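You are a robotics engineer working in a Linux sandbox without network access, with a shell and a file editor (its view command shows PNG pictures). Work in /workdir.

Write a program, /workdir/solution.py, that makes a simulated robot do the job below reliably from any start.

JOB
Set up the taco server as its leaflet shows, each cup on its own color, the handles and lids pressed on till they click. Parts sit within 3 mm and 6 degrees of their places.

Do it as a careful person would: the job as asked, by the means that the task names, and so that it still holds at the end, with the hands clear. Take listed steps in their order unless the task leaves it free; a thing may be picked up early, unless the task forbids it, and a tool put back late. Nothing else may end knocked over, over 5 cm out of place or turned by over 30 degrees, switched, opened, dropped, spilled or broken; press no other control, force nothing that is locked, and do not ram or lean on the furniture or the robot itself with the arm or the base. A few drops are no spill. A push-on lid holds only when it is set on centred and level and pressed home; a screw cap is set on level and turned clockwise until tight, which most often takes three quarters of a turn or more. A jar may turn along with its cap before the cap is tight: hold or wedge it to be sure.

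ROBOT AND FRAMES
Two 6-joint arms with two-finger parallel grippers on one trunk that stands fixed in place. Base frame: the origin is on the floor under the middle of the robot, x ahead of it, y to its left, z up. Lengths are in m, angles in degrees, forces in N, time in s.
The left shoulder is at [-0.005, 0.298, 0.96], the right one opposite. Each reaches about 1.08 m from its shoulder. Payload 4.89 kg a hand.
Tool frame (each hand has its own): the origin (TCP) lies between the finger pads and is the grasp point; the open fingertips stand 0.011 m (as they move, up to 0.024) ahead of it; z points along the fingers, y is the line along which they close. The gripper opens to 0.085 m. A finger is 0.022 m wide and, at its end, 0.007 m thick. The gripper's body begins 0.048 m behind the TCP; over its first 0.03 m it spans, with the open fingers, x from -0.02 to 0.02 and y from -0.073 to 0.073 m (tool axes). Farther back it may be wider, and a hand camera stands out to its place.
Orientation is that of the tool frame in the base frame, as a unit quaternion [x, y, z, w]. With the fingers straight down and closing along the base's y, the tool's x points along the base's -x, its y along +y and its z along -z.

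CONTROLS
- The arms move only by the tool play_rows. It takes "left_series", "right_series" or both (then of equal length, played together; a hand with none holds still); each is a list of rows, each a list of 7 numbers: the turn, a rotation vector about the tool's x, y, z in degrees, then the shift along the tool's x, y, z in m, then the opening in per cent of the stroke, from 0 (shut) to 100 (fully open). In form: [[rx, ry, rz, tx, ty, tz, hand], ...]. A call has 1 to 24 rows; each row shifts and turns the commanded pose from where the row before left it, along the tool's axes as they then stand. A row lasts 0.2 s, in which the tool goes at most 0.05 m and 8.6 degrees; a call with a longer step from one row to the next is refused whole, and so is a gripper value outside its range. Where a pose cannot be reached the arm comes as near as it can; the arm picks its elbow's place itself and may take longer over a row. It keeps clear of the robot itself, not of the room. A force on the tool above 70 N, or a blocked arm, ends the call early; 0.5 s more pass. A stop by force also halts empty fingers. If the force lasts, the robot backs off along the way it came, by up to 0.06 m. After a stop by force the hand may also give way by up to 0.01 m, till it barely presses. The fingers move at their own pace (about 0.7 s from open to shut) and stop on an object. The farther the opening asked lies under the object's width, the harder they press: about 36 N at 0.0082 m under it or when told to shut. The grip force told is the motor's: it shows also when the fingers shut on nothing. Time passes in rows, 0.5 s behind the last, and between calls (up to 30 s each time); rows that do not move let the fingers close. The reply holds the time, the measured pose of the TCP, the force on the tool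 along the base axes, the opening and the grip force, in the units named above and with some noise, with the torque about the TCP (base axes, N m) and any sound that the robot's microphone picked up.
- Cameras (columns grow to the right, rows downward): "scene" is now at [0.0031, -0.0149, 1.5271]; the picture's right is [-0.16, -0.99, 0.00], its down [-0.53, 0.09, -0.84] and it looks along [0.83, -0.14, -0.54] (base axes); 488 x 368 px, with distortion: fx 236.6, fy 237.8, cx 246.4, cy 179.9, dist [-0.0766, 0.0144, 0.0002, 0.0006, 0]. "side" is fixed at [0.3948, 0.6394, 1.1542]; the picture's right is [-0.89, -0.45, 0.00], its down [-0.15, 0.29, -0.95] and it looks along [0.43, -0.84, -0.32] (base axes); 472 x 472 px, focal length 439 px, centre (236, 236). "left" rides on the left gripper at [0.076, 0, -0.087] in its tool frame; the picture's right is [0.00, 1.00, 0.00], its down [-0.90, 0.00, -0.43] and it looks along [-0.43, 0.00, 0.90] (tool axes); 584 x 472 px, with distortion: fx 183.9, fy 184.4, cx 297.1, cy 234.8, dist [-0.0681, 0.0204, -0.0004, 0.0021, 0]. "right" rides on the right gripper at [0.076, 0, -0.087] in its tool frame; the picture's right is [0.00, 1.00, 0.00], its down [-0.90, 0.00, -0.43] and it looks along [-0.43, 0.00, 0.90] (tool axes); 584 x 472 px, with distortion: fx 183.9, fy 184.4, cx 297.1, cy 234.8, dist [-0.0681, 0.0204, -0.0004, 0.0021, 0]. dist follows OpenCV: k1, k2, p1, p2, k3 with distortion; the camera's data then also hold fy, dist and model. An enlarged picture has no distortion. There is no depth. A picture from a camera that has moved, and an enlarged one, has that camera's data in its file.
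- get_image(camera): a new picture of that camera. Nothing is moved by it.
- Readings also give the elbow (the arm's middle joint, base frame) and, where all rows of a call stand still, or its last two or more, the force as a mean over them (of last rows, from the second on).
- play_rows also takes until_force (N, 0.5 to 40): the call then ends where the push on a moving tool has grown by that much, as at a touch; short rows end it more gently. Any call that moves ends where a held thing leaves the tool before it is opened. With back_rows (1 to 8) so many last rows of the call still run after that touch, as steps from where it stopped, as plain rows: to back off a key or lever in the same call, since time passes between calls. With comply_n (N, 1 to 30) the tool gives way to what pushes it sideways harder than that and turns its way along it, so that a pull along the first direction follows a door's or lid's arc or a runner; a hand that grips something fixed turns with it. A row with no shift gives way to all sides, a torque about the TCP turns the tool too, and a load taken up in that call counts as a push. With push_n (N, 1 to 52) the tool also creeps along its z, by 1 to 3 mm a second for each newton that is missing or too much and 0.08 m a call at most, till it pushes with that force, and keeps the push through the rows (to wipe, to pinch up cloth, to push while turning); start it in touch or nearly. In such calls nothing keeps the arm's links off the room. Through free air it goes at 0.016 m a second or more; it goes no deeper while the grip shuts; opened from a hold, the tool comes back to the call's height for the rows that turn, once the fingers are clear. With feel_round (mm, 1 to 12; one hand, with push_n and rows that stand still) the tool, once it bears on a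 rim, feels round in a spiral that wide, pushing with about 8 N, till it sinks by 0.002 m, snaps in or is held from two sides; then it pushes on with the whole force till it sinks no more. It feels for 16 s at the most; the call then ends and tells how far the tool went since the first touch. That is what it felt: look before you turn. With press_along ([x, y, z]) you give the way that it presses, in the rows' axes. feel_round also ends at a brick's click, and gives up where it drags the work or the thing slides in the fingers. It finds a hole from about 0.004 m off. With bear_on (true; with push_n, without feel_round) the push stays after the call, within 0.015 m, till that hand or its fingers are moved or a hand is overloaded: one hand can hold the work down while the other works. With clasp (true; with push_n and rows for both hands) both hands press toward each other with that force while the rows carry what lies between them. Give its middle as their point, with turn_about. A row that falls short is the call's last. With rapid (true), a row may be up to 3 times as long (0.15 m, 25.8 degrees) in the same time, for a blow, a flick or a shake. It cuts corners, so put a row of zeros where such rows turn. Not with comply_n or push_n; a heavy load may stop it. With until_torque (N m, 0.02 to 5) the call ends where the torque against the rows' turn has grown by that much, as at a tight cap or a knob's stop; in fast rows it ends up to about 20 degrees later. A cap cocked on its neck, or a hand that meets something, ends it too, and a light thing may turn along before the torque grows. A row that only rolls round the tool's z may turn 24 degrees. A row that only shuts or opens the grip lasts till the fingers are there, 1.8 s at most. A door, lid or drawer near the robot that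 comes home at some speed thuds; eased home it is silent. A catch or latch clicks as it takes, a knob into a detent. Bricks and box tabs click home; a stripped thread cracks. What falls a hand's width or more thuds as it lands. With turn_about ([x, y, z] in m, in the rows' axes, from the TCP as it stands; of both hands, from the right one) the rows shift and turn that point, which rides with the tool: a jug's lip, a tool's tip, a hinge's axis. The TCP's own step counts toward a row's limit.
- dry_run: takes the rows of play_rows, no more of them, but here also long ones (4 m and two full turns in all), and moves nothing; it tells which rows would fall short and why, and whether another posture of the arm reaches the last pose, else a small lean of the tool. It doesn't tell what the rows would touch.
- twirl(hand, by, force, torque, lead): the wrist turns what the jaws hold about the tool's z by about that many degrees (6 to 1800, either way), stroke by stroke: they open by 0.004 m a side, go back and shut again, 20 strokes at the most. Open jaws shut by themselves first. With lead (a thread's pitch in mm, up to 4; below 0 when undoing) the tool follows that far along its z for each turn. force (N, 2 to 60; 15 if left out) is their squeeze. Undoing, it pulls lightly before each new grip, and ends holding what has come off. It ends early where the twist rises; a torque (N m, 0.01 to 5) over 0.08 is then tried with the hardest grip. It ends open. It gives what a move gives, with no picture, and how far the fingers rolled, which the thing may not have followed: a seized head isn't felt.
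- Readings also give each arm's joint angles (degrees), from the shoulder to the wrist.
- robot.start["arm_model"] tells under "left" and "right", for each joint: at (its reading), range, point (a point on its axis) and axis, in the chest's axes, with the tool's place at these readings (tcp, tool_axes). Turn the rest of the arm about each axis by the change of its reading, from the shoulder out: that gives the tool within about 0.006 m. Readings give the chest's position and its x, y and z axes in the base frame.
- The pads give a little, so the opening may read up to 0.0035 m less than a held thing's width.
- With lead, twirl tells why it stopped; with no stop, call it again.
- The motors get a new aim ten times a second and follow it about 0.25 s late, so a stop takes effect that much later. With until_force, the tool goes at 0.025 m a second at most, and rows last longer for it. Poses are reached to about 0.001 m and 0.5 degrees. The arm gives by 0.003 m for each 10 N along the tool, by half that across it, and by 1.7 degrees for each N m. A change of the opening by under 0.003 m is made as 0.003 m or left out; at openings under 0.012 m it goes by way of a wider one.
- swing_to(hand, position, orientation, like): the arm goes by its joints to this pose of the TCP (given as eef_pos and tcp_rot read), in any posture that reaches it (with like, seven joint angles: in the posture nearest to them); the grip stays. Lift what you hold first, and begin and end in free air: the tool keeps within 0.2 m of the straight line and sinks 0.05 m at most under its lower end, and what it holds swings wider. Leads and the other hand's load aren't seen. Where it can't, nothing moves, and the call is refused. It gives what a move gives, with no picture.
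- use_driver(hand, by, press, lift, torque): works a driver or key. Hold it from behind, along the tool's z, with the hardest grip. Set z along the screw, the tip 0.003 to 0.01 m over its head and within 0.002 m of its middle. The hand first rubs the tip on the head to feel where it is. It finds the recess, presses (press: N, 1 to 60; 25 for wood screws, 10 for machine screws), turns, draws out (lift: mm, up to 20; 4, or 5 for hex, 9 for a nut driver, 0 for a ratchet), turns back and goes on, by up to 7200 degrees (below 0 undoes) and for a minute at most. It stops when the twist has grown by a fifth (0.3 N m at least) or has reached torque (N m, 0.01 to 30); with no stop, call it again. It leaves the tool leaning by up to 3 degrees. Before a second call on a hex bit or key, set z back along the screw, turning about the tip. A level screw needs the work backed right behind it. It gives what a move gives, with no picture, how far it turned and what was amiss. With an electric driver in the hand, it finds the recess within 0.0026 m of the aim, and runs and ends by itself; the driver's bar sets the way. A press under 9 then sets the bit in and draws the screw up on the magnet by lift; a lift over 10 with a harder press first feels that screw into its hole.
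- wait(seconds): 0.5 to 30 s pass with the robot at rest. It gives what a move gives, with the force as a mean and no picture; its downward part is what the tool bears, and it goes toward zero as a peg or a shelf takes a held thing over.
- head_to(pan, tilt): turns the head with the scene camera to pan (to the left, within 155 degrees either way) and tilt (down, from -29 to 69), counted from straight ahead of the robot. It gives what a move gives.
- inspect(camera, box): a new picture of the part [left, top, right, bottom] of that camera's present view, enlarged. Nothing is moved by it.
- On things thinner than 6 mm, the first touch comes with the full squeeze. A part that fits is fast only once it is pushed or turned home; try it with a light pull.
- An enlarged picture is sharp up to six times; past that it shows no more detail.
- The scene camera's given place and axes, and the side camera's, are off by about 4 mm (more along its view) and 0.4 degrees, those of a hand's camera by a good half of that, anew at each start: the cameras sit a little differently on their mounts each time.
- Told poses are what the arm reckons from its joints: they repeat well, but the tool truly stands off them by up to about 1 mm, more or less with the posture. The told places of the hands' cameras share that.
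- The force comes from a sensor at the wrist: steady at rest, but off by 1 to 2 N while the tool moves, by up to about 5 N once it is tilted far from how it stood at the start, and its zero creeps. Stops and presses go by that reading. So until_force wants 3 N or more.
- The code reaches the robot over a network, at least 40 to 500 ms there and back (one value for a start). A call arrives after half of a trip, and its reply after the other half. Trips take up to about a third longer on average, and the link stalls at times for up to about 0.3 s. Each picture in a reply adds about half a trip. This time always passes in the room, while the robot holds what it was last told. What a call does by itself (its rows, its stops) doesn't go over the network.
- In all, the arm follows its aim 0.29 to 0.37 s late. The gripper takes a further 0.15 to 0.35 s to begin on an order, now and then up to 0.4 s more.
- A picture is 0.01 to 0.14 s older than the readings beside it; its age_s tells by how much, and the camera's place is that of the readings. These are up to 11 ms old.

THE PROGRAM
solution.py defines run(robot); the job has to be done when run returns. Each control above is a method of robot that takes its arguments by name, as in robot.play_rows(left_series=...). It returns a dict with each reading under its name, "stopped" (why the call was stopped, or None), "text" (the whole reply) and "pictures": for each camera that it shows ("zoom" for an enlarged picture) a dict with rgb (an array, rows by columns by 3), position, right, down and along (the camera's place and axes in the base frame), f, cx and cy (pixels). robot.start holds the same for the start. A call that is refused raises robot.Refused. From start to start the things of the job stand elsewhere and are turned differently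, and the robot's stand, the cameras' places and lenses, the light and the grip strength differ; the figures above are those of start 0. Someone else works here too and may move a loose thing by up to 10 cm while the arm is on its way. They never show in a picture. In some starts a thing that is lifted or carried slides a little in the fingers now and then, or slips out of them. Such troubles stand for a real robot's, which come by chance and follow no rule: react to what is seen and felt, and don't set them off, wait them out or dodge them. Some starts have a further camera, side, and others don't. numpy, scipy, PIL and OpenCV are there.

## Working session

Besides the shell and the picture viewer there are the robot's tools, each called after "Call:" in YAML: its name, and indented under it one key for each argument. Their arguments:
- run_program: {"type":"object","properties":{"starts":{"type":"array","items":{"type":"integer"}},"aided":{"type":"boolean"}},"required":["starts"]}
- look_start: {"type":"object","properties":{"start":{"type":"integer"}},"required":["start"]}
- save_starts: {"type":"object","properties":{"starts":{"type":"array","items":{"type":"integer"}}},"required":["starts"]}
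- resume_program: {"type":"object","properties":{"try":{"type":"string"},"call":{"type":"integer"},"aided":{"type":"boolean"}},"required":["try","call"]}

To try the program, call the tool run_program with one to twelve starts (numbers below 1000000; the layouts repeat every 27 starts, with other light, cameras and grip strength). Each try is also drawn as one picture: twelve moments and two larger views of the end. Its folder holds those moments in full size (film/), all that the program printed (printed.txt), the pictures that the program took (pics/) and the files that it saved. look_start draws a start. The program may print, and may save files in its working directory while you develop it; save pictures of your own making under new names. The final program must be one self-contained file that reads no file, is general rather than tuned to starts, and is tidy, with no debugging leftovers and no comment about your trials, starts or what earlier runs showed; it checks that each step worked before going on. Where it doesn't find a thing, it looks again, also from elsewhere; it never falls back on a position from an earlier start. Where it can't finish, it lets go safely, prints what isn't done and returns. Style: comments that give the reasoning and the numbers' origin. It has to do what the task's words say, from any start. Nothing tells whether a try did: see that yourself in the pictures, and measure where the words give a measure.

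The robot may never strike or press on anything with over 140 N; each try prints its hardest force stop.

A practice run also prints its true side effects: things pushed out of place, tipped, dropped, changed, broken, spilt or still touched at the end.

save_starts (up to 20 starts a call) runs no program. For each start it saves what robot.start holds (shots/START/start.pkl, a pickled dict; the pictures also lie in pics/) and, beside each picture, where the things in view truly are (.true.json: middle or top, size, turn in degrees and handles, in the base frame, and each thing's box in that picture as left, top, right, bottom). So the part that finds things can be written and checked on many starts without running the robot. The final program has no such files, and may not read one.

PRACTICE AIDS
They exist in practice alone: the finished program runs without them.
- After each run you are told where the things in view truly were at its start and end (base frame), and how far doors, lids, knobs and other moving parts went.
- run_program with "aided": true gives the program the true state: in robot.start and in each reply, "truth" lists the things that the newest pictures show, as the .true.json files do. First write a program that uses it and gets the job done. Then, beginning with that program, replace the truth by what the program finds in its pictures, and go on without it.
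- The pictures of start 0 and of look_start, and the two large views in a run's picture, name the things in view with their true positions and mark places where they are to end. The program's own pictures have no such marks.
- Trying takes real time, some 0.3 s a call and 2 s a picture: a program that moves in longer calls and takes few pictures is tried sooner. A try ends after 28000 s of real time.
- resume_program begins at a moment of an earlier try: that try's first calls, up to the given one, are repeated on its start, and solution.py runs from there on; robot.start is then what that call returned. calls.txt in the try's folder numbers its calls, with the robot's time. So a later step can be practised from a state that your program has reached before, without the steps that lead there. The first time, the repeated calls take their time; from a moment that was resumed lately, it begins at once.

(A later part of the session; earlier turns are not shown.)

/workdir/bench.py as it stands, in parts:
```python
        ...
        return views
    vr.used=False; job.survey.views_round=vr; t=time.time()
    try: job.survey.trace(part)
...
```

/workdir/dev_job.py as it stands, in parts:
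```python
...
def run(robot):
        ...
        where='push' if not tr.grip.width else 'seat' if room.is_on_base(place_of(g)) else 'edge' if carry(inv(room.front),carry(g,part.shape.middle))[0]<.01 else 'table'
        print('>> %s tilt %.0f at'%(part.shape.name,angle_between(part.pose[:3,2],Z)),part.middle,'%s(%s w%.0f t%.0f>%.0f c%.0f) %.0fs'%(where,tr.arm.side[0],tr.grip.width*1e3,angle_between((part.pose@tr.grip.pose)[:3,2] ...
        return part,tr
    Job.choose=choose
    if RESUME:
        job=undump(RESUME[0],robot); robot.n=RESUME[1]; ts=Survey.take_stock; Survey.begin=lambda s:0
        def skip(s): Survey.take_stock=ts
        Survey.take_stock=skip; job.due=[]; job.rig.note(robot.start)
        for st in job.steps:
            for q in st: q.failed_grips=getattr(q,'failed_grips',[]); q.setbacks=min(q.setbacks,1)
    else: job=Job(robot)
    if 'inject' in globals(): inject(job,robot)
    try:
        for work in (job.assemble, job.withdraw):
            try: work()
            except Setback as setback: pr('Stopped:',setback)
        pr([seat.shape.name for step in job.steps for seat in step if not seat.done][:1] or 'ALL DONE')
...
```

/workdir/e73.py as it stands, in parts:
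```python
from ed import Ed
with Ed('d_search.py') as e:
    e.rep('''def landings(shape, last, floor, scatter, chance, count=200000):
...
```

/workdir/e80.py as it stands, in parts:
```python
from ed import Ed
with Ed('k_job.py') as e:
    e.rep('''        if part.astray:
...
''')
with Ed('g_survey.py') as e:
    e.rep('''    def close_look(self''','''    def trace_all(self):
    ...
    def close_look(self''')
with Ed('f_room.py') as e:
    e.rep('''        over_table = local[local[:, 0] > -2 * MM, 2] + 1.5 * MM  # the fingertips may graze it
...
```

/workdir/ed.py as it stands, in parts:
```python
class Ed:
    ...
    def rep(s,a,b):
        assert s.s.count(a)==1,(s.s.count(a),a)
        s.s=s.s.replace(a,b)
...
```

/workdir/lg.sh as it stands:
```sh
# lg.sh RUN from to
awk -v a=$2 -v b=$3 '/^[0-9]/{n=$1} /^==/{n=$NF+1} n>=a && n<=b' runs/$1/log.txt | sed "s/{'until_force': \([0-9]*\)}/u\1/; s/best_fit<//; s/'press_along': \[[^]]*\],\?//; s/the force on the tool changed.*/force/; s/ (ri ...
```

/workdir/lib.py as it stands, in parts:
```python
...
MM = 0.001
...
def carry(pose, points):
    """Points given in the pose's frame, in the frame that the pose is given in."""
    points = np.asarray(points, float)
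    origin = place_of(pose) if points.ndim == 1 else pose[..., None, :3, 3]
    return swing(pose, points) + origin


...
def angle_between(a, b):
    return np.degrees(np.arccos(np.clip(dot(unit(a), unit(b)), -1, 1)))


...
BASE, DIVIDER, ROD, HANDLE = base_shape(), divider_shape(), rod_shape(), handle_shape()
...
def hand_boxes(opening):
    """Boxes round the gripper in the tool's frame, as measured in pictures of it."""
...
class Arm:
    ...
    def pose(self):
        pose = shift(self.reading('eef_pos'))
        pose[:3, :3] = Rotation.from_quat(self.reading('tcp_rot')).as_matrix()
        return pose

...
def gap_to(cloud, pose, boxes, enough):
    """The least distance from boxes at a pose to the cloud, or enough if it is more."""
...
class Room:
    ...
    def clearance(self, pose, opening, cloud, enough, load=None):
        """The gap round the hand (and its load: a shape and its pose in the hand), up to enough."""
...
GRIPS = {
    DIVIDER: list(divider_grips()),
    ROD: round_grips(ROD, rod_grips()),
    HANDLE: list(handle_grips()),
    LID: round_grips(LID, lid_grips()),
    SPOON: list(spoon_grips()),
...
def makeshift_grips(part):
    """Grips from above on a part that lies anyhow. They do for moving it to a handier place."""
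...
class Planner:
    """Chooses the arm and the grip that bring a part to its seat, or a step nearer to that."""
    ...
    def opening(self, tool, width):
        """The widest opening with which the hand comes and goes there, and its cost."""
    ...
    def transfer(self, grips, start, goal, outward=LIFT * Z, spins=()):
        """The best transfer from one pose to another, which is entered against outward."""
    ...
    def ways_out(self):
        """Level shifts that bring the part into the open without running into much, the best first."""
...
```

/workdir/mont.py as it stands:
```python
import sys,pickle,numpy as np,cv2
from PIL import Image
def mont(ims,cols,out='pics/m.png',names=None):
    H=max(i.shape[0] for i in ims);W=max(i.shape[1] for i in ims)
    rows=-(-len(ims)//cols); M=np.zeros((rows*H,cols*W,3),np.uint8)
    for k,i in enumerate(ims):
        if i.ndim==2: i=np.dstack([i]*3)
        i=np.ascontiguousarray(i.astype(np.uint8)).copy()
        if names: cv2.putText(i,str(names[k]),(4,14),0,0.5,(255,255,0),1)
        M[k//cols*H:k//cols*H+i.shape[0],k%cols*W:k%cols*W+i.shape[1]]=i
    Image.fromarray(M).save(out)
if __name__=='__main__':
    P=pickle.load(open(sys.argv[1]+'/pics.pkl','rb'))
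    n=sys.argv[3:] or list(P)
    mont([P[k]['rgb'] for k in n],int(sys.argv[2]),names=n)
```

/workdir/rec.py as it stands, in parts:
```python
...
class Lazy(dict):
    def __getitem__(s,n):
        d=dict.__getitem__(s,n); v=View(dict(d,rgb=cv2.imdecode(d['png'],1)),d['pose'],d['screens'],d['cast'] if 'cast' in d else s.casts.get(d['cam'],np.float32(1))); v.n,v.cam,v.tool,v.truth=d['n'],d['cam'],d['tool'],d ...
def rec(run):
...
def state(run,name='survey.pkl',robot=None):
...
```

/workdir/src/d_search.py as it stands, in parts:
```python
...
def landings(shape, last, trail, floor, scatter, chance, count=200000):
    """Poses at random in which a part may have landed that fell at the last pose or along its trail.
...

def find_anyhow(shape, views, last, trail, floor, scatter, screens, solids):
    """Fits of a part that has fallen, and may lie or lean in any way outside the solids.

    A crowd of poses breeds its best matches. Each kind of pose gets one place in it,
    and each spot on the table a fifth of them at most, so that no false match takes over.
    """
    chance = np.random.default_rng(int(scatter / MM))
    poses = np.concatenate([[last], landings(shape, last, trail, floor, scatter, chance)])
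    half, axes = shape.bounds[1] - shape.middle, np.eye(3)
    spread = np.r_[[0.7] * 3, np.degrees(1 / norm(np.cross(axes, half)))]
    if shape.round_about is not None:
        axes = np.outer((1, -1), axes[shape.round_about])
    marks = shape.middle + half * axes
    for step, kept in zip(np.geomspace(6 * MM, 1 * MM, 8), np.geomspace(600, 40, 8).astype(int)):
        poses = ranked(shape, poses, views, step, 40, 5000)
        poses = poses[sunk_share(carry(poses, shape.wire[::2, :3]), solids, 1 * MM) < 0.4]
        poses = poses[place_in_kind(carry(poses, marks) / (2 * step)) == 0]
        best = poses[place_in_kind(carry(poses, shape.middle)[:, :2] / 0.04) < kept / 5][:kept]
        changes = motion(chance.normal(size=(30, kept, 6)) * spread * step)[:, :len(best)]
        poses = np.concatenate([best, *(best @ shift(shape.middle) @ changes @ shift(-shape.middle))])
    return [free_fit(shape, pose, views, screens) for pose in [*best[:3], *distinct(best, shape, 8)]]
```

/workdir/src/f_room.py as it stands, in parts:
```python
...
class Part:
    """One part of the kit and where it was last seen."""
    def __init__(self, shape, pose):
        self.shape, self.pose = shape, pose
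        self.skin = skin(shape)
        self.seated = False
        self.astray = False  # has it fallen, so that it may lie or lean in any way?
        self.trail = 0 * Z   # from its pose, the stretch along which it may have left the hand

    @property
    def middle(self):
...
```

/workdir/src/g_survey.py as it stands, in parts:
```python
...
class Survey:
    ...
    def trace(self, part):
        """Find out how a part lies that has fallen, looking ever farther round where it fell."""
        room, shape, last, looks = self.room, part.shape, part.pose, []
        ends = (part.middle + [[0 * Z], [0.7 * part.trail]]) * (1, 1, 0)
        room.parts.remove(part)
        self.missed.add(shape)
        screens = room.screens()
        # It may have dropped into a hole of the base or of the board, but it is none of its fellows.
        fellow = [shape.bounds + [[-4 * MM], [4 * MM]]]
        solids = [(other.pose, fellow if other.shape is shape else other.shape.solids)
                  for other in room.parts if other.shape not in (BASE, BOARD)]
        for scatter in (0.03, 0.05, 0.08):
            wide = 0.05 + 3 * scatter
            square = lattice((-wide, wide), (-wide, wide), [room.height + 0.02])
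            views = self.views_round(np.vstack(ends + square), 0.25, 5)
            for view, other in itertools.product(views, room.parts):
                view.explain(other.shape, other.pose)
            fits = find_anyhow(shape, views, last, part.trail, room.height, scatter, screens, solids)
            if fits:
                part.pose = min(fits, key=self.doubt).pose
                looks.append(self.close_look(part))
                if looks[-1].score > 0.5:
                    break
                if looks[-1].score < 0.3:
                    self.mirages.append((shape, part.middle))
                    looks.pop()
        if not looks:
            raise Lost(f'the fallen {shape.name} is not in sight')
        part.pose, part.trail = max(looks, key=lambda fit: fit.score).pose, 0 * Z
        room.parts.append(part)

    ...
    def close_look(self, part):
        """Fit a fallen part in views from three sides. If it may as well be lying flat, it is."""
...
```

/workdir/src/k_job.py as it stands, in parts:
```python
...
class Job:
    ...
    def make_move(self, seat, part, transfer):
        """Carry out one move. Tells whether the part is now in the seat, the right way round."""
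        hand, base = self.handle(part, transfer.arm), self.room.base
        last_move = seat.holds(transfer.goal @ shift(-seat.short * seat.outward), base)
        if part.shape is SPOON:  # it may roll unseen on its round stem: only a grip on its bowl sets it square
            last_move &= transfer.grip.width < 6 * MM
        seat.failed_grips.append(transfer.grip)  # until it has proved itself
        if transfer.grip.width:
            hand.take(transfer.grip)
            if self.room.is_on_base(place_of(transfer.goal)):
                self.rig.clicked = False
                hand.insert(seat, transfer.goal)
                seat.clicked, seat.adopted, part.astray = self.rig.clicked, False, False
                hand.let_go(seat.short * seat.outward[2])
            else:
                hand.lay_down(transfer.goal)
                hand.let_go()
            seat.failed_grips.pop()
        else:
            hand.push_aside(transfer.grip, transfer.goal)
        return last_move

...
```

Call:
run_program:
  starts: [91,93,95,96,97,99]
  aided: true

```text
start 91: the program ran to its end; ended at 3045 s after 1400 calls; force stops 0; side effects: none; picture: runs/041_start91/film.png
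truly, at the start (base frame, m): taco server base middle [0.741, -0.339, 0.75], turned -94.0 degrees; rack divider middle [0.7, 0.038, 0.77], turned -84.0 degrees; rack divider middle [0.703, 0.002, 0.77], turned -84.0 degrees; rack divider middle [0.707, -0.034, 0.77], turned -84.0 degrees; rack divider middle [0.711, -0.07, 0.77], turned -84.0 degrees; taco shell middle [0.896, -0.003, 0.775], turned -76.0 degrees; taco shell middle [0.91, -0.055, 0.775], turned -76.0 degrees; taco shell middle [0.923, -0.108, 0.775], turned -76.0 degrees; tie rod middle [0.911, -0.333, 0.766], turned 175.0 degrees; guacamole cup middle [0.635, -0.581, 0.759], turned 63.0 degrees; dip spoon middle [0.947, -0.396, 0.79], turned -95.0 degrees; salsa cup middle [0.744, -0.571, 0.759], turned -35.0 degrees; dip spoon middle [0.944, -0.431, 0.79], turned -95.0 degrees; sour cream cup middle [0.715, -0.746, 0.759], turned -90.0 degrees; dip spoon middle [0.941, -0.466, 0.79], turned -95.0 degrees; carrying handle middle [0.961, -0.222, 0.771], turned -5.0 degrees
truly, at the end (base frame, m): taco server base middle [0.74, -0.339, 0.75], turned -95.0 degrees; rack divider middle [0.738, -0.359, 0.776], turned -94.0 degrees; rack divider middle [0.742, -0.315, 0.776], turned -95.0 degrees; rack divider middle [0.745, -0.271, 0.776], turned -95.0 degrees; rack divider middle [0.748, -0.227, 0.776], turned -94.0 degrees; taco shell middle [0.747, -0.249, 0.787], turned -95.0 degrees; taco shell middle [0.739, -0.338, 0.787], turned -94.0 degrees; taco shell middle [0.74, -0.297, 0.787], turned -95.0 degrees; tie rod middle [0.812, -0.306, 0.785], turned 176.0 degrees; guacamole cup middle [0.798, -0.42, 0.77], turned 107.0 degrees; dip spoon middle [0.73, -0.459, 0.791], turned -95.0 degrees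; salsa cup middle [0.734, -0.415, 0.77], turned -28.0 degrees; dip spoon middle [0.666, -0.454, 0.791], turned -94.0 degrees; sour cream cup middle [0.67, -0.409, 0.776], turned -56.0 degrees; dip spoon middle [0.794, -0.463, 0.791], turned -95.0 degrees; carrying handle middle [0.752, -0.192, 0.774], turned -95.0 degrees
56 DROP divider. | 157 DROP divider. | 227 DROP tie rod. | 412 jaws missed lid. | 486 DROP spoon. | 549 DROP spoon. | 576 spoon needs another grip. | 661 no spoon is in sight and in reach. | 916 no spoon is in sight and in reach. | 1244 DROP shell. | 1296 jaws missed shell. | 1387 jaws missed shell. | 1400 ne 2708, in travel
    if not (armed and arm.held): return trav(room,arm,goal)
                                        ~~~~^^^^^^^^^^^^^^^
  File "solution.py", line 1583, in travel
    stopped = arm.follow(self.route(arm, goal))
  File "solution.py", line 1266, in follow
    stopped = self.play(path[1:] + path[-1:] * settle, **options)
  File "solution.py", line 1258, in play
    stopped = self.rig.note(self.rig.robot.play_rows(**series, **options))
                            ~~~~~~~~~~~~~~~~~~~~~~~~^^^^^^^^^^^^^^^^^^^^^
  File "solution.py", line 2661, in call
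    if len(CALLS)>CAP: raise KeyboardError('cap')
                       ^^^^^^^^^^^^^^^^^^^^^^^^^^
<run_path>.KeyboardError: cap
 |

start 93: the program ran to its end; ended at 1435 s after 713 calls; force stops 0; side effects: none; picture: runs/041_start93/film.png
truly, at the start (base frame, m): taco server base middle [0.729, -0.378, 0.75], turned -88.0 degrees; rack divider middle [0.702, -0.034, 0.77], turned -82.0 degrees; rack divider middle [0.707, -0.07, 0.77], turned -82.0 degrees; rack divider middle [0.713, -0.106, 0.77], turned -82.0 degrees; rack divider middle [0.718, -0.141, 0.77], turned -82.0 degrees; taco shell middle [0.896, -0.033, 0.775], turned -91.0 degrees; taco shell middle [0.895, -0.087, 0.775], turned -91.0 degrees; taco shell middle [0.894, -0.141, 0.775], turned -91.0 degrees; tie rod middle [0.923, -0.397, 0.766], turned 175.0 degrees; guacamole cup middle [0.793, -0.637, 0.759], turned 26.0 degrees; dip spoon middle [0.958, -0.46, 0.79], turned -95.0 degrees; salsa cup middle [0.905, -0.616, 0.759], turned -39.0 degrees; dip spoon middle [0.954, -0.495, 0.79], turned -95.0 degrees; sour cream cup middle [0.809, -0.79, 0.759], turned -69.0 degrees; dip spoon middle [0.951, -0.53, 0.79], turned -95.0 degrees; carrying handle middle [0.974, -0.286, 0.771], turned -5.0 degrees
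truly, at the end (base frame, m): taco server base middle [0.727, -0.379, 0.75], turned -87.0 degrees; rack divider middle [0.726, -0.354, 0.776], turned -87.0 degrees; rack divider middle [0.724, -0.31, 0.776], turned -87.0 degrees; rack divider middle [0.728, -0.398, 0.776], turned -87.0 degrees; rack divider middle [0.722, -0.267, 0.776], turned -87.0 degrees; taco shell middle [0.723, -0.288, 0.787], turned -87.0 degrees; taco shell middle [0.728, -0.376, 0.787], turned -87.0 degrees; taco shell middle [0.725, -0.332, 0.787], turned -87.0 degrees; tie rod middle [0.794, -0.333, 0.785], turned -177.0 degrees; guacamole cup middle [0.795, -0.452, 0.77], turned 20.0 degrees; dip spoon middle [0.669, -0.502, 0.791], turned -87.0 degrees; salsa cup middle [0.732, -0.454, 0.77], turned -32.0 degrees; dip spoon middle [0.797, -0.495, 0.791], turned -87.0 degrees; sour cream cup middle [0.668, -0.458, 0.77], turned -68.0 degrees; dip spoon middle [0.734, -0.499, 0.791], turned -87.0 degrees; carrying handle middle [0.735, -0.526, 0.774], turned -87.0 degrees
126 DROP tie rod. | 255 white cup is not where it was. | 307 DROP red cup. | 463 DROP spoon. | 523 fallen spoon is not in sight. | 555 spoon is not where it was. | 713 ALL DONE |

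start 95: the program ran to its end; ended at 2026 s after 737 calls; force stops 0; side effects: none; picture: runs/041_start95/film.png
truly, at the start (base frame, m): taco server base middle [0.77, -0.323, 0.75], turned -88.0 degrees; rack divider middle [0.72, -0.006, 0.77], turned -90.0 degrees; rack divider middle [0.72, -0.042, 0.77], turned -90.0 degrees; rack divider middle [0.72, -0.078, 0.77], turned -90.0 degrees; rack divider middle [0.72, -0.114, 0.77], turned -90.0 degrees; taco shell middle [0.716, 0.063, 0.767], turned -89.0 degrees; taco shell middle [0.902, -0.063, 0.775], turned -86.0 degrees; taco shell middle [0.934, -0.114, 0.775], turned -83.0 degrees; tie rod middle [0.908, -0.34, 0.766], turned -180.0 degrees; guacamole cup middle [0.686, -0.543, 0.759], turned -140.0 degrees; dip spoon middle [0.948, -0.4, 0.79], turned -90.0 degrees; salsa cup middle [0.793, -0.73, 0.759], turned 127.0 degrees; dip spoon middle [0.948, -0.435, 0.79], turned -90.0 degrees; sour cream cup middle [0.666, -0.646, 0.759], turned 142.0 degrees; dip spoon middle [0.948, -0.47, 0.79], turned -90.0 degrees; carrying handle middle [0.993, -0.299, 0.765], turned 7.0 degrees
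truly, at the end (base frame, m): taco server base middle [0.77, -0.323, 0.75], turned -88.0 degrees; rack divider middle [0.736, -0.136, 0.752], turned 92.0 degrees; rack divider middle [0.77, -0.343, 0.776], turned -88.0 degrees; rack divider middle [0.769, -0.299, 0.776], turned -88.0 degrees; rack divider middle [0.767, -0.255, 0.776], turned -88.0 degrees; taco shell middle [0.716, 0.063, 0.767], turned -89.0 degrees; taco shell middle [0.902, -0.063, 0.775], turned -86.0 degrees; taco shell middle [0.934, -0.114, 0.775], turned -83.0 degrees; tie rod middle [0.908, -0.34, 0.766], turned -180.0 degrees; guacamole cup middle [0.686, -0.543, 0.759], turned -140.0 degrees; dip spoon middle [0.948, -0.4, 0.79], turned -90.0 degrees; salsa cup middle [0.793, -0.73, 0.759], turned 127.0 degrees; dip spoon middle [0.948, -0.435, 0.79], turned -90.0 degrees; sour cream cup middle [0.666, -0.646, 0.759], turned 142.0 degrees; dip spoon middle [0.948, -0.47, 0.79], turned -90.0 degrees; carrying handle middle [0.993, -0.299, 0.765], turned 7.0 degrees
56 DROP divider. | 200 DROP divider. | 473 no divider is in sight and in reach. | 520 no divider is in sight and in reach. | 604 no divider is in sight and in reach. | 658 fallen divider is not in sight. | 688 no divider is in sight and in reach. | 736 no divider is in sight and in reach. | 736 Stopped: a step cannot be finished | 737 ['divider'] |

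start 96: the program ran to its end; ended at 1679 s after 698 calls; force stops 0; side effects: none; picture: runs/041_start96/film.png
truly, at the start (base frame, m): taco server base middle [0.721, -0.34, 0.75], turned -86.0 degrees; rack divider middle [0.713, 0.035, 0.77], turned -86.0 degrees; rack divider middle [0.715, 0.0, 0.77], turned -86.0 degrees; rack divider middle [0.717, -0.036, 0.77], turned -86.0 degrees; rack divider middle [0.72, -0.072, 0.77], turned -86.0 degrees; taco shell middle [0.888, 0.013, 0.775], turned -92.0 degrees; taco shell middle [0.927, 0.074, 0.767], turned 87.0 degrees; taco shell middle [0.884, -0.095, 0.775], turned -92.0 degrees; tie rod middle [0.908, -0.34, 0.766], turned -180.0 degrees; guacamole cup middle [0.637, -0.572, 0.759], turned 115.0 degrees; dip spoon middle [0.948, -0.4, 0.79], turned -90.0 degrees; salsa cup middle [0.957, -0.549, 0.759], turned 61.0 degrees; dip spoon middle [0.948, -0.435, 0.79], turned -90.0 degrees; sour cream cup middle [0.749, -0.696, 0.759], turned 73.0 degrees; dip spoon middle [0.948, -0.47, 0.79], turned -90.0 degrees; carrying handle middle [0.948, -0.225, 0.771], turned 0.0 degrees
truly, at the end (base frame, m): taco server base middle [0.719, -0.34, 0.75], turned -84.0 degrees; rack divider middle [0.721, -0.359, 0.776], turned -84.0 degrees; rack divider middle [0.717, -0.316, 0.776], turned -84.0 degrees; rack divider middle [0.712, -0.272, 0.776], turned -84.0 degrees; rack divider middle [0.707, -0.228, 0.776], turned -84.0 degrees; taco shell middle [0.888, 0.013, 0.775], turned -92.0 degrees; taco shell middle [0.927, 0.074, 0.767], turned 87.0 degrees; taco shell middle [0.884, -0.095, 0.775], turned -92.0 degrees; tie rod middle [0.783, -0.291, 0.785], turned 6.0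 degrees; guacamole cup middle [0.791, -0.409, 0.77], turned 50.0 degrees; dip spoon middle [0.668, -0.465, 0.791], turned -85.0 degrees; salsa cup middle [0.727, -0.415, 0.77], turned 67.0 degrees; dip spoon middle [0.731, -0.459, 0.791], turned -85.0 degrees; sour cream cup middle [0.663, -0.422, 0.77], turned 86.0 degrees; dip spoon middle [0.795, -0.453, 0.791], turned -72.0 degrees; carrying handle middle [0.704, -0.193, 0.774], turned -84.0 degrees
207 DROP white cup. | 242 DROP red cup. | 289 DROP green cup. | 461 DROP spoon. | 523 fallen spoon is not in sight. | 560 jaws missed spoon. | 602 no spoon is in sight and in reach. | 649 no spoon is in sight and in reach. | 697 no spoon is in sight and in reach. | 697 Stopped: a step cannot be finished | 698 ['spoon'] |

start 97: the program ran to its end; ended at 3314 s after 1400 calls; force stops 0; side effects: none; picture: runs/041_start97/film.png
truly, at the start (base frame, m): taco server base middle [0.721, -0.338, 0.75], turned -87.0 degrees; rack divider middle [0.693, -0.023, 0.77], turned -85.0 degrees; rack divider middle [0.696, -0.059, 0.77], turned -85.0 degrees; rack divider middle [0.699, -0.095, 0.77], turned -85.0 degrees; rack divider middle [0.702, -0.131, 0.77], turned -85.0 degrees; taco shell middle [0.879, 0.044, 0.775], turned -78.0 degrees; taco shell middle [0.89, -0.009, 0.775], turned -78.0 degrees; taco shell middle [0.689, 0.069, 0.767], turned -103.0 degrees; tie rod middle [0.908, -0.34, 0.766], turned -180.0 degrees; guacamole cup middle [0.943, -0.683, 0.759], turned -87.0 degrees; dip spoon middle [0.948, -0.4, 0.79], turned -90.0 degrees; salsa cup middle [0.846, -0.568, 0.759], turned -178.0 degrees; dip spoon middle [0.948, -0.435, 0.79], turned -90.0 degrees; sour cream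 cup middle [0.686, -0.564, 0.759], turned -10.0 degrees; dip spoon middle [0.948, -0.47, 0.79], turned -90.0 degrees; carrying handle middle [0.948, -0.225, 0.771], turned 0.0 degrees
truly, at the end (base frame, m): taco server base middle [0.722, -0.339, 0.75], turned -88.0 degrees; rack divider middle [0.721, -0.315, 0.776], turned -88.0 degrees; rack divider middle [0.719, -0.271, 0.776], turned -87.0 degrees; rack divider middle [0.718, -0.227, 0.776], turned -88.0 degrees; rack divider middle [0.723, -0.358, 0.776], turned -88.0 degrees; taco shell middle [0.718, -0.249, 0.787], turned -88.0 degrees; taco shell middle [0.589, 0.119, 0.752], turned 0.0 degrees; taco shell middle [0.689, 0.069, 0.767], turned -103.0 degrees; tie rod middle [0.789, -0.295, 0.785], turned -178.0 degrees; guacamole cup middle [0.79, -0.412, 0.77], turned -75.0 degrees; dip spoon middle [0.664, -0.461, 0.791], turned -88.0 degrees; salsa cup middle [0.726, -0.414, 0.77], turned -171.0 degrees; dip spoon middle [0.728, -0.459, 0.791], turned -88.0 degrees; sour cream cup middle [0.661, -0.418, 0.77], turned -48.0 degrees; dip spoon middle [0.792, -0.456, 0.791], turned -88.0 degrees; carrying handle middle [0.716, -0.191, 0.774], turned -87.0 degrees
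107 DROP divider. | 307 handle needs another grip. | 349 DROP white cup. | 429 DROP lid. | 468 DROP lid. | 558 DROP spoon. | 697 no grip serves for spoon. | 837 no grip serves for spoon. | 941 held thing left tool. | 1121 DROP shell. | 1201 jaws missed shell. | 1269 shell did not come along. | 1400 ne 2708, in travel
    if not (armed and arm.held): return trav(room,arm,goal)
                                        ~~~~^^^^^^^^^^^^^^^
  File "solution.py", line 1583, in travel
    stopped = arm.follow(self.route(arm, goal))
  File "solution.py", line 1266, in follow
    stopped = self.play(path[1:] + path[-1:] * settle, **options)
  File "solution.py", line 1258, in play
    stopped = self.rig.note(self.rig.robot.play_rows(**series, **options))
                            ~~~~~~~~~~~~~~~~~~~~~~~~^^^^^^^^^^^^^^^^^^^^^
  File "solution.py", line 2661, in call
    if len(CALLS)>CAP: raise KeyboardError('cap')
                       ^^^^^^^^^^^^^^^^^^^^^^^^^^
<run_path>.KeyboardError: cap
 |

start 99: the program ran to its end; ended at 3440 s after 1400 calls; force stops 0; side effects: none; picture: runs/041_start99/film.png
truly, at the start (base frame, m): taco server base middle [0.752, -0.317, 0.75], turned -93.0 degrees; rack divider middle [0.72, 0.016, 0.77], turned -105.0 degrees; rack divider middle [0.711, -0.019, 0.77], turned -105.0 degrees; rack divider middle [0.701, -0.053, 0.77], turned -105.0 degrees; rack divider middle [0.692, -0.088, 0.77], turned -105.0 degrees; taco shell middle [0.919, 0.031, 0.775], turned -96.0 degrees; taco shell middle [0.914, -0.022, 0.775], turned -96.0 degrees; taco shell middle [0.909, -0.076, 0.775], turned -96.0 degrees; tie rod middle [0.908, -0.34, 0.766], turned -180.0 degrees; guacamole cup middle [0.729, -0.568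, 0.759], turned -12.0 degrees; dip spoon middle [0.948, -0.4, 0.79], turned -90.0 degrees; salsa cup middle [0.79, -0.742, 0.759], turned 35.0 degrees; dip spoon middle [0.948, -0.435, 0.79], turned -90.0 degrees; sour cream cup middle [0.651, -0.711, 0.759], turned 148.0 degrees; dip spoon middle [0.948, -0.47, 0.79], turned -90.0 degrees; carrying handle middle [0.948, -0.225, 0.771], turned 0.0 degrees
truly, at the end (base frame, m): taco server base middle [0.748, -0.319, 0.75], turned -93.0 degrees; rack divider middle [0.747, -0.338, 0.776], turned -93.0 degrees; rack divider middle [0.75, -0.294, 0.776], turned -93.0 degrees; rack divider middle [0.752, -0.25, 0.776], turned -93.0 degrees; rack divider middle [0.755, -0.207, 0.776], turned -93.0 degrees; taco shell middle [0.753, -0.228, 0.787], turned -93.0 degrees; taco shell middle [0.748, -0.316, 0.787], turned -93.0 degrees; taco shell middle [0.72, -0.6, 0.767], turned 52.0 degrees; tie rod middle [0.82, -0.281, 0.785], turned -3.0 degrees; guacamole cup middle [0.809, -0.398, 0.77], turned 36.0 degrees; dip spoon middle [0.742, -0.438, 0.791], turned -93.0 degrees; salsa cup middle [0.745, -0.394, 0.77], turned 78.0 degrees; dip spoon middle [0.806, -0.442, 0.791], turned -94.0 degrees; sour cream cup middle [0.68, -0.39, 0.77], turned 171.0 degrees; dip spoon middle [0.678, -0.435, 0.791], turned -93.0 degrees; carrying handle middle [0.74, -0.466, 0.774], turned -93.0 degrees
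73 DROP divider. | 204 DROP handle. | 300 handle did not come along. | 404 DROP lid. | 456 DROP lid. | 577 spoon does not go into its place. | 663 DROP shell. | 792 DROP shell. | 1166 no grip serves for shell. | 1400 le=3)
    ~~~~~~~~^^^^^^^^^^^^^^^^^^^^^^^^^^^^^^^^^^^^^^^^
  File "solution.py", line 1275, in move
    return self.follow(between(self.aim, pose, step), **options)
           ~~~~~~~~~~~^^^^^^^^^^^^^^^^^^^^^^^^^^^^^^^^^^^^^^^^^^
  File "solution.py", line 1266, in follow
    stopped = self.play(path[1:] + path[-1:] * settle, **options)
  File "solution.py", line 1258, in play
    stopped = self.rig.note(self.rig.robot.play_rows(**series, **options))
                            ~~~~~~~~~~~~~~~~~~~~~~~~^^^^^^^^^^^^^^^^^^^^^
  File "solution.py", line 2661, in call
    if len(CALLS)>CAP: raise KeyboardError('cap')
                       ^^^^^^^^^^^^^^^^^^^^^^^^^^
<run_path>.KeyboardError: cap
 |
```

```bash
cd /workdir && cat > ev.sh <<'EOF'
# ev.sh RUN from to: events, moves and close-look scores
bash lg.sh $1 $2 $3 115 | awk '/^[0-9]/{n=$1} /close_look/{i=($3=="cup"||$3=="rod")?5:4; if($i>m)m=$i; c=1; next} /^>>|^!!/{if(c)printf "(%s) ",m; c=0; m=0; sub(/Trying again: (the )?/,""); print n,$0}'
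EOF
bash ev.sh 041_start96 461 602; echo; bash ev.sh 041_start93 463 580; echo; bash ev.sh 041_start97 558 1000
```

```text
461 !! DROP spoon.
(.21) 521 !! fallen spoon is not in sight.
551 >> spoon tilt 0 at [ .852 -.002 .789] seat(r w4 t7>8 c19) 0s
560 !! jaws missed the spoon.

463 !! DROP spoon.
(.29) 521 !! fallen spoon is not in sight.
551 >> spoon tilt 0 at [ .775 -.481 .81 ] seat(r w4 t0>0 c19) 0s
554 !! spoon is not where it was.

558 !! DROP spoon.
(.78) 580 >> spoon tilt 90 at [ .773 -.457 .764] push(r w0 t0>0 c0) 11s
(.78) 602 >> spoon tilt 90 at [ .776 -.454 .764] push(r w0 t20>20 c10) 10s
(.92) 625 >> spoon tilt 90 at [ .781 -.451 .764] push(r w0 t0>0 c8) 22s
(.85) 649 >> spoon tilt 90 at [ .789 -.462 .764] push(r w0 t0>0 c0) 18s
(.89) 672 >> spoon tilt 90 at [ .789 -.461 .764] push(r w0 t20>20 c10) 26s
(.91) 695 >> spoon tilt 90 at [ .789 -.461 .764] push(r w0 t0>0 c-0) 21s
695 !! no grip serves for the spoon.
(.87) 717 >> spoon tilt 90 at [ .789 -.461 .764] push(r w0 t0>0 c-0) 28s
(.90) 740 >> spoon tilt 90 at [ .796 -.458 .764] push(r w0 t0>0 c8) 24s
(.90) 764 >> spoon tilt 90 at [ .798 -.458 .764] push(r w0 t20>20 c10) 21s
(.86) 788 >> spoon tilt 90 at [ .799 -.457 .764] push(r w0 t0>0 c8) 15s
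(.86) 812 >> spoon tilt 90 at [ .804 -.46 .764] push(r w0 t20>20 c2) 17s
(.90) 835 >> spoon tilt 90 at [ .809 -.467 .764] push(r w0 t0>0 c0) 17s
835 !! no grip serves for the spoon.
(.88) 856 >> spoon tilt 90 at [ .809 -.467 .764] push(r w0 t0>0 c0) 18s
(.92) 878 >> spoon tilt 90 at [ .811 -.463 .764] push(r w0 t20>20 c10) 17s
(.92) 901 >> spoon tilt 90 at [ .813 -.462 .764] table(r w8 t20>21 c149) 16s
(.88) 932 >> spoon tilt 90 at [ .679 -.721 .744] seat(r w8 t58>32 c175) 0s
941 !! stopped in row 16: the held thing left the tool.
(.87) 963 >> spoon tilt 79 at [ .682 -.371 .804] push(r w0 t0>0 c8) 24s
(.88) 985 >> spoon tilt 90 at [ .649 -.383 .764] table(r w8 t0>0 c172) 12s
```

```bash
cd /workdir && cat > t78.py <<'EOF'
# t78.py RUN n name: truth of that thing in views after n; first 3 views side by side
from rec import *
rows=[]
for a in sys.argv[2:]:
    run,n=a.split(':'); V,F=rec(run); ks=[k for k in sorted(V) if k>int(n)][:6]; D=[dict.__getitem__(V,k) for k in ks]
    print(run,ks,[t for t in D[-1]['truth'] if sys.argv[1] in str(t)][:4].__repr__()[:700])
    rows.append(np.hstack([cv2.resize(cv2.imdecode(d['png'],1),(420,330)) for d in (D[0],D[2],D[5])]))
cv2.imwrite('/tmp/o.png',np.vstack(rows)[...,::-1])
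EOF
python3 t78.py spoon 041_start93:463 041_start96:461 | sed "s/'size': [^]]*\], //g; s/'box': [^]]*\]//g; s/'name': 'dip spoon', //g"
```

```text
041_start93 [468, 470, 472, 474, 476, 477] [{'centre': [0.669, -0.502, 0.791], 'yaw': -87.0, 'tilt': 0, 'foot_top_z': [0.744, 0.837]}, {'centre': [0.797, -0.495, 0.791], 'yaw': -87.0, 'tilt': 0, 'foot_top_z': [0.744, 0.837]}, {'centre': [0.734, -0.499, 0.791], 'yaw': -87.0, 'tilt': 0, 'foot_top_z': [0.744, 0.837]}]
041_start96 [466, 468, 471, 473, 475, 476] [{'centre': [0.668, -0.465, 0.791], 'yaw': -85.0, 'tilt': 0, 'foot_top_z': [0.744, 0.837]}, {'centre': [0.731, -0.459, 0.791], 'yaw': -85.0, 'tilt': 0, 'foot_top_z': [0.744, 0.837]}, {'centre': [0.795, -0.453, 0.791], 'yaw': -72.0, 'tilt': 0, 'foot_top_z': [0.744, 0.837]}]
```

View /tmp/o.png

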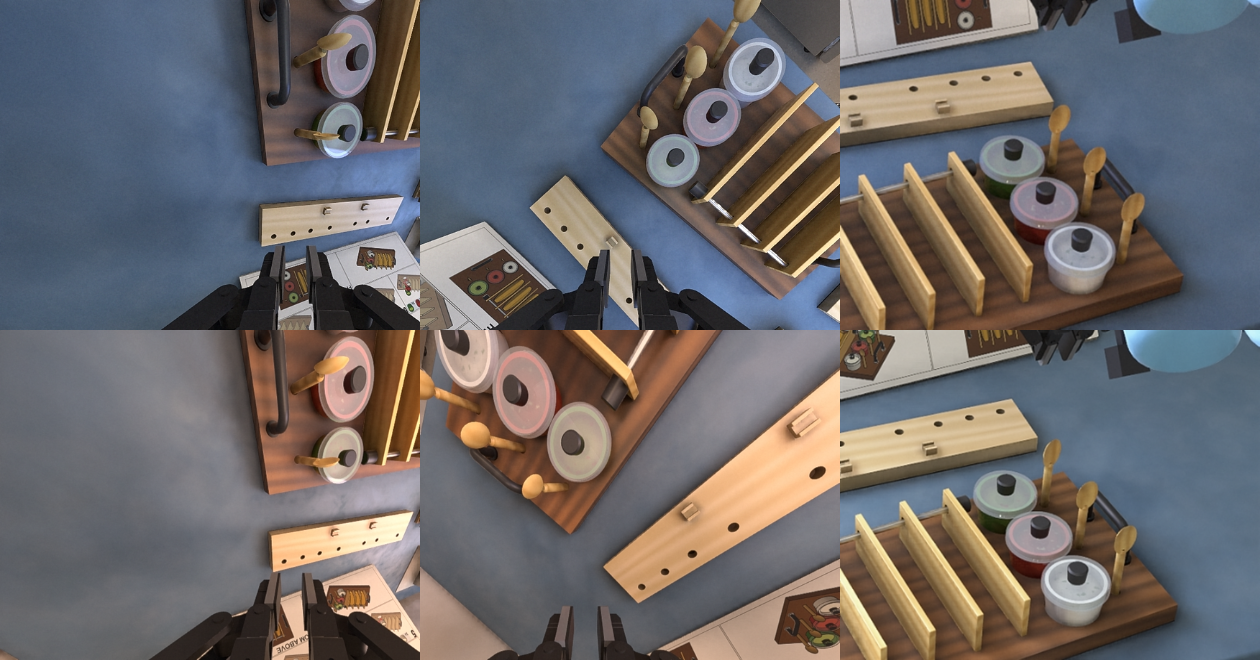

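```bash
cd /workdir && cat > e81.py <<'EOF'
from ed import Ed
with Ed('d_search.py') as e:
    e.rep('def find_anyhow(shape, views, last, trail, floor,','def find_anyhow(part, views, floor,')
    e.rep('''    chance = np.random.default_rng(int(scatter / MM))
    poses = np.concatenate([[last], landings(shape, last, trail, floor, scatter, chance)])''',
'''    shape, chance = part.shape, np.random.default_rng(int(scatter / MM))
    poses = landings(shape, part.pose, part.trail, floor, scatter, chance)
    poses = np.concatenate([[part.pose, *part.berths], poses])''')
with Ed('g_survey.py') as e:
    e.rep('find_anyhow(shape, views, last, part.trail, room.height,','find_anyhow(part, views, room.height,')
    e.rep("room, shape, last, looks = self.room, part.shape, part.pose, []","room, shape, looks = self.room, part.shape, []")
    e.rep('''                part.pose = min(fits, key=self.doubt).pose
                looks.append(self.close_look(part))
''','''                guess = Part(shape, min(fits, key=self.doubt).pose)
                looks.append(self.close_look(guess))
''')
    e.rep('''                    self.mirages.append((shape, part.middle))
''','''                    self.mirages.append((shape, guess.middle))
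''')
with Ed('f_room.py') as e:
    e.rep('''left the hand
''','''left the hand
        self.berths = []     # where it was taken and was to go: it may have dropped in there
''')
with Ed('k_job.py') as e:
    e.rep('''until it has proved itself
''','''until it has proved itself
        part.berths = [part.pose, transfer.goal]
''')
EOF
python3 e81.py; python3 build.py
sed -i 's/for p in r.parts: p.astray=getattr(p,.astray.,False)/for p in r.parts: p.astray=getattr(p,"astray",False); p.berths=getattr(p,"berths",[]); p.trail=getattr(p,"trail",0*Z)/' rec.py
sed -i 's/^        for st in job.steps:$/        for p in job.room.parts: p.berths=getattr(p,"berths",[])\n&/' dev_job.py
sed -i 's/^    vr.used=False;/    def cl(g): part.pose=g.pose; raise Done\n    job.survey.close_look=cl; vr.used=False;/' bench.py
bash lg.sh 041_start97 580 900 135 | grep "until_force" | sed "s/{'until_force': 3.5}//; s/ w .*stopped in/ stop/; s/ w .*//" | head -20; echo; bash ev.sh 041_start95 200 736
```

```text
584 r 12 .0  [.7225, -.4567, .7864] F [-.2, -.5, .6]
585 r 16 .0  [.7367, -.4569, .7861] F [-.6, -.6, .2] stop row 6: force
606 r 11 .0  [.7266, -.4575, .787] F [-.2, -.2, .5]
607 r 15 .0  [.7529, -.4595, .7884] F [.9, 1.0, 2.9] stop row 9: force
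630 r 12 .0  [.7565, -.446, .7868] F [-.5, -.4, .6]
631 r 15 .0  [.7685, -.4523, .7865] F [-.2, -.4, .9] stop row 6: force
653 r 11 .0  [.7354, -.456, .7859] F [-.3, .0, -.1]
654 r 12 .0  [.7434, -.4563, .7863] F [-.4, -.5, .1] stop row 4: force
676 r 12 .0  [.79, -.4705, .7876] F [-.5, -1.1, .5]
677 r 12 .0  [.832, -.4744, .7875] F [-.8, -1.0, -.2]
721 r 12 .0  [.7355, -.4562, .7863] F [-.9, -.5, .4]
722 r 12 .0  [.7502, -.4572, .787] F [-.5, -.5, .2] stop row 6: force
745 r 12 .0  [.745, -.4522, .786] F [-.9, -.4, .0]
746 r 11 .0  [.7499, -.4536, .7855] F [-.6, -.4, .3] stop row 4: force
769 r 12 .0  [.7472, -.4544, .7881] F [.1, -.2, .9]
770 r 10 .0  [.7571, -.4564, .7879] F [-.4, -.2, .5] stop row 5: force
793 r 11 .0  [.7485, -.4546, .7862] F [-1.1, -.9, .6]
794 r 11 .0  [.7651, -.4577, .7869] F [-1.0, -1.2, .5] stop row 7: force
816 r 11 .0  [.7546, -.4487, .7866] F [-1.4, -.4, .4]
817 r 9 .0  [.7841, -.4556, .7868] F [-1.3, -1.0, -.1]

200 !! DROP divider.
(.81) 276 >> divider tilt 90 at [ .743 -.209 .762] edge(r w52 t0>0 c153) 38s
(.87) 358 >> divider tilt 90 at [.59 .14 .743] seat(r w6 t90>15 c104) 175s
(.38) 433 >> divider tilt 0 at [ .72 -.114 .77 ] seat(r w6 t0>0 c0) 97s
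436 >> divider tilt 0 at [ .72 -.105 .77 ] seat(r w6 t0>0 c0) 0s
(.73) 471 !! no divider is in sight and in reach.
(.71) 518 !! no divider is in sight and in reach.
(.39) 602 !! no divider is in sight and in reach.
(.33) 656 !! fallen divider is not in sight.
686 !! no divider is in sight and in reach.
```

```bash
cd /workdir && python3 t78.py divider 041_start95:452 | cut -c1-250; cat > t77.py <<'EOF'
from rec import *
job=state('041_start95','job473.pkl'); room=job.room
for p in room.parts:
    if p.shape is DIVIDER: print(p.middle,p.seated,p.astray,angle_between(p.pose[:3,2],Z))
part=[p for p in room.parts if p.shape is DIVIDER and not p.seated][0]; seat=job.steps[0][3]; arm=job.rig.arms[0]
z=carry(part.pose,DIVIDER.body); print(z.min(0),z.max(0))
pl=Planner(room,part,seat); G=list(makeshift_grips(part)); ok=[g for g in G if pl.opening(part.pose@g.pose,g.width)[0]]
print(len(G),len(ok),[round(g.cost) for g in ok][:20],len(pl.ways_out()))
c=[(room.clearance(part.pose@g.pose,max(g.width+.003,.012),pl.cloud,.02),g) for g in G[::2]+GRIPS[DIVIDER]]
for cl,g in sorted(c,key=lambda e:-e[0])[:8]:
    t=part.pose@g.pose; print('c%d w%d %.1f clutter %.1f'%(g.cost,g.width*1e3,cl*1e3,1e3*gap_to(room.clutter,t,hand_boxes(g.width+.003),.02)),t[:3,3],t[:3,2])
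EOF
python3 t77.py
```

```text
041_start95 [454, 456, 458, 460, 462, 463] [{'name': 'rack divider', 'centre': [0.736, -0.136, 0.752], 'size': [0.006, 0.156, 0.052], 'yaw': 92.0, 'tilt': 111, 'foot_top_z': [0.74, 0.764]}, {'name': 'rack divider', 'centre': [0.77, -0.343, 0.776], 's
[ 0.77 -0.34  0.78] True False 0.5517164578310416
[ 0.77 -0.26  0.78] True False 0.2110807659742516
[ 0.77 -0.3   0.78] True False 0.3171571596573933
[ 0.74 -0.14  0.75] False True 111.63388803936441
[ 0.66 -0.16  0.74] [ 0.81 -0.11  0.76]
3590 0 [] 0
c207 w41 -4.1 clutter -1.1 [ 0.65 -0.14  0.76] [ 0.64  0.02 -0.77]
c228 w42 -4.6 clutter -4.6 [ 0.66 -0.15  0.77] [-0.35  0.33 -0.87]
c221 w42 -4.6 clutter -4.6 [ 0.66 -0.15  0.77] [-0.35  0.33 -0.87]
c216 w42 -4.6 clutter -4.6 [ 0.66 -0.15  0.77] [-0.35  0.33 -0.87]
c213 w42 -4.6 clutter -4.6 [ 0.66 -0.15  0.77] [-0.35  0.33 -0.87]
c238 w42 -4.6 clutter -4.6 [ 0.66 -0.15  0.77] [-0.35  0.33 -0.87]
c208 w42 -5.3 clutter -4.6 [ 0.66 -0.15  0.77] [-0.35  0.33 -0.87]
c238 w42 -5.5 clutter -4.0 [ 0.64 -0.15  0.77] [ 0.33  0.36 -0.87]
```

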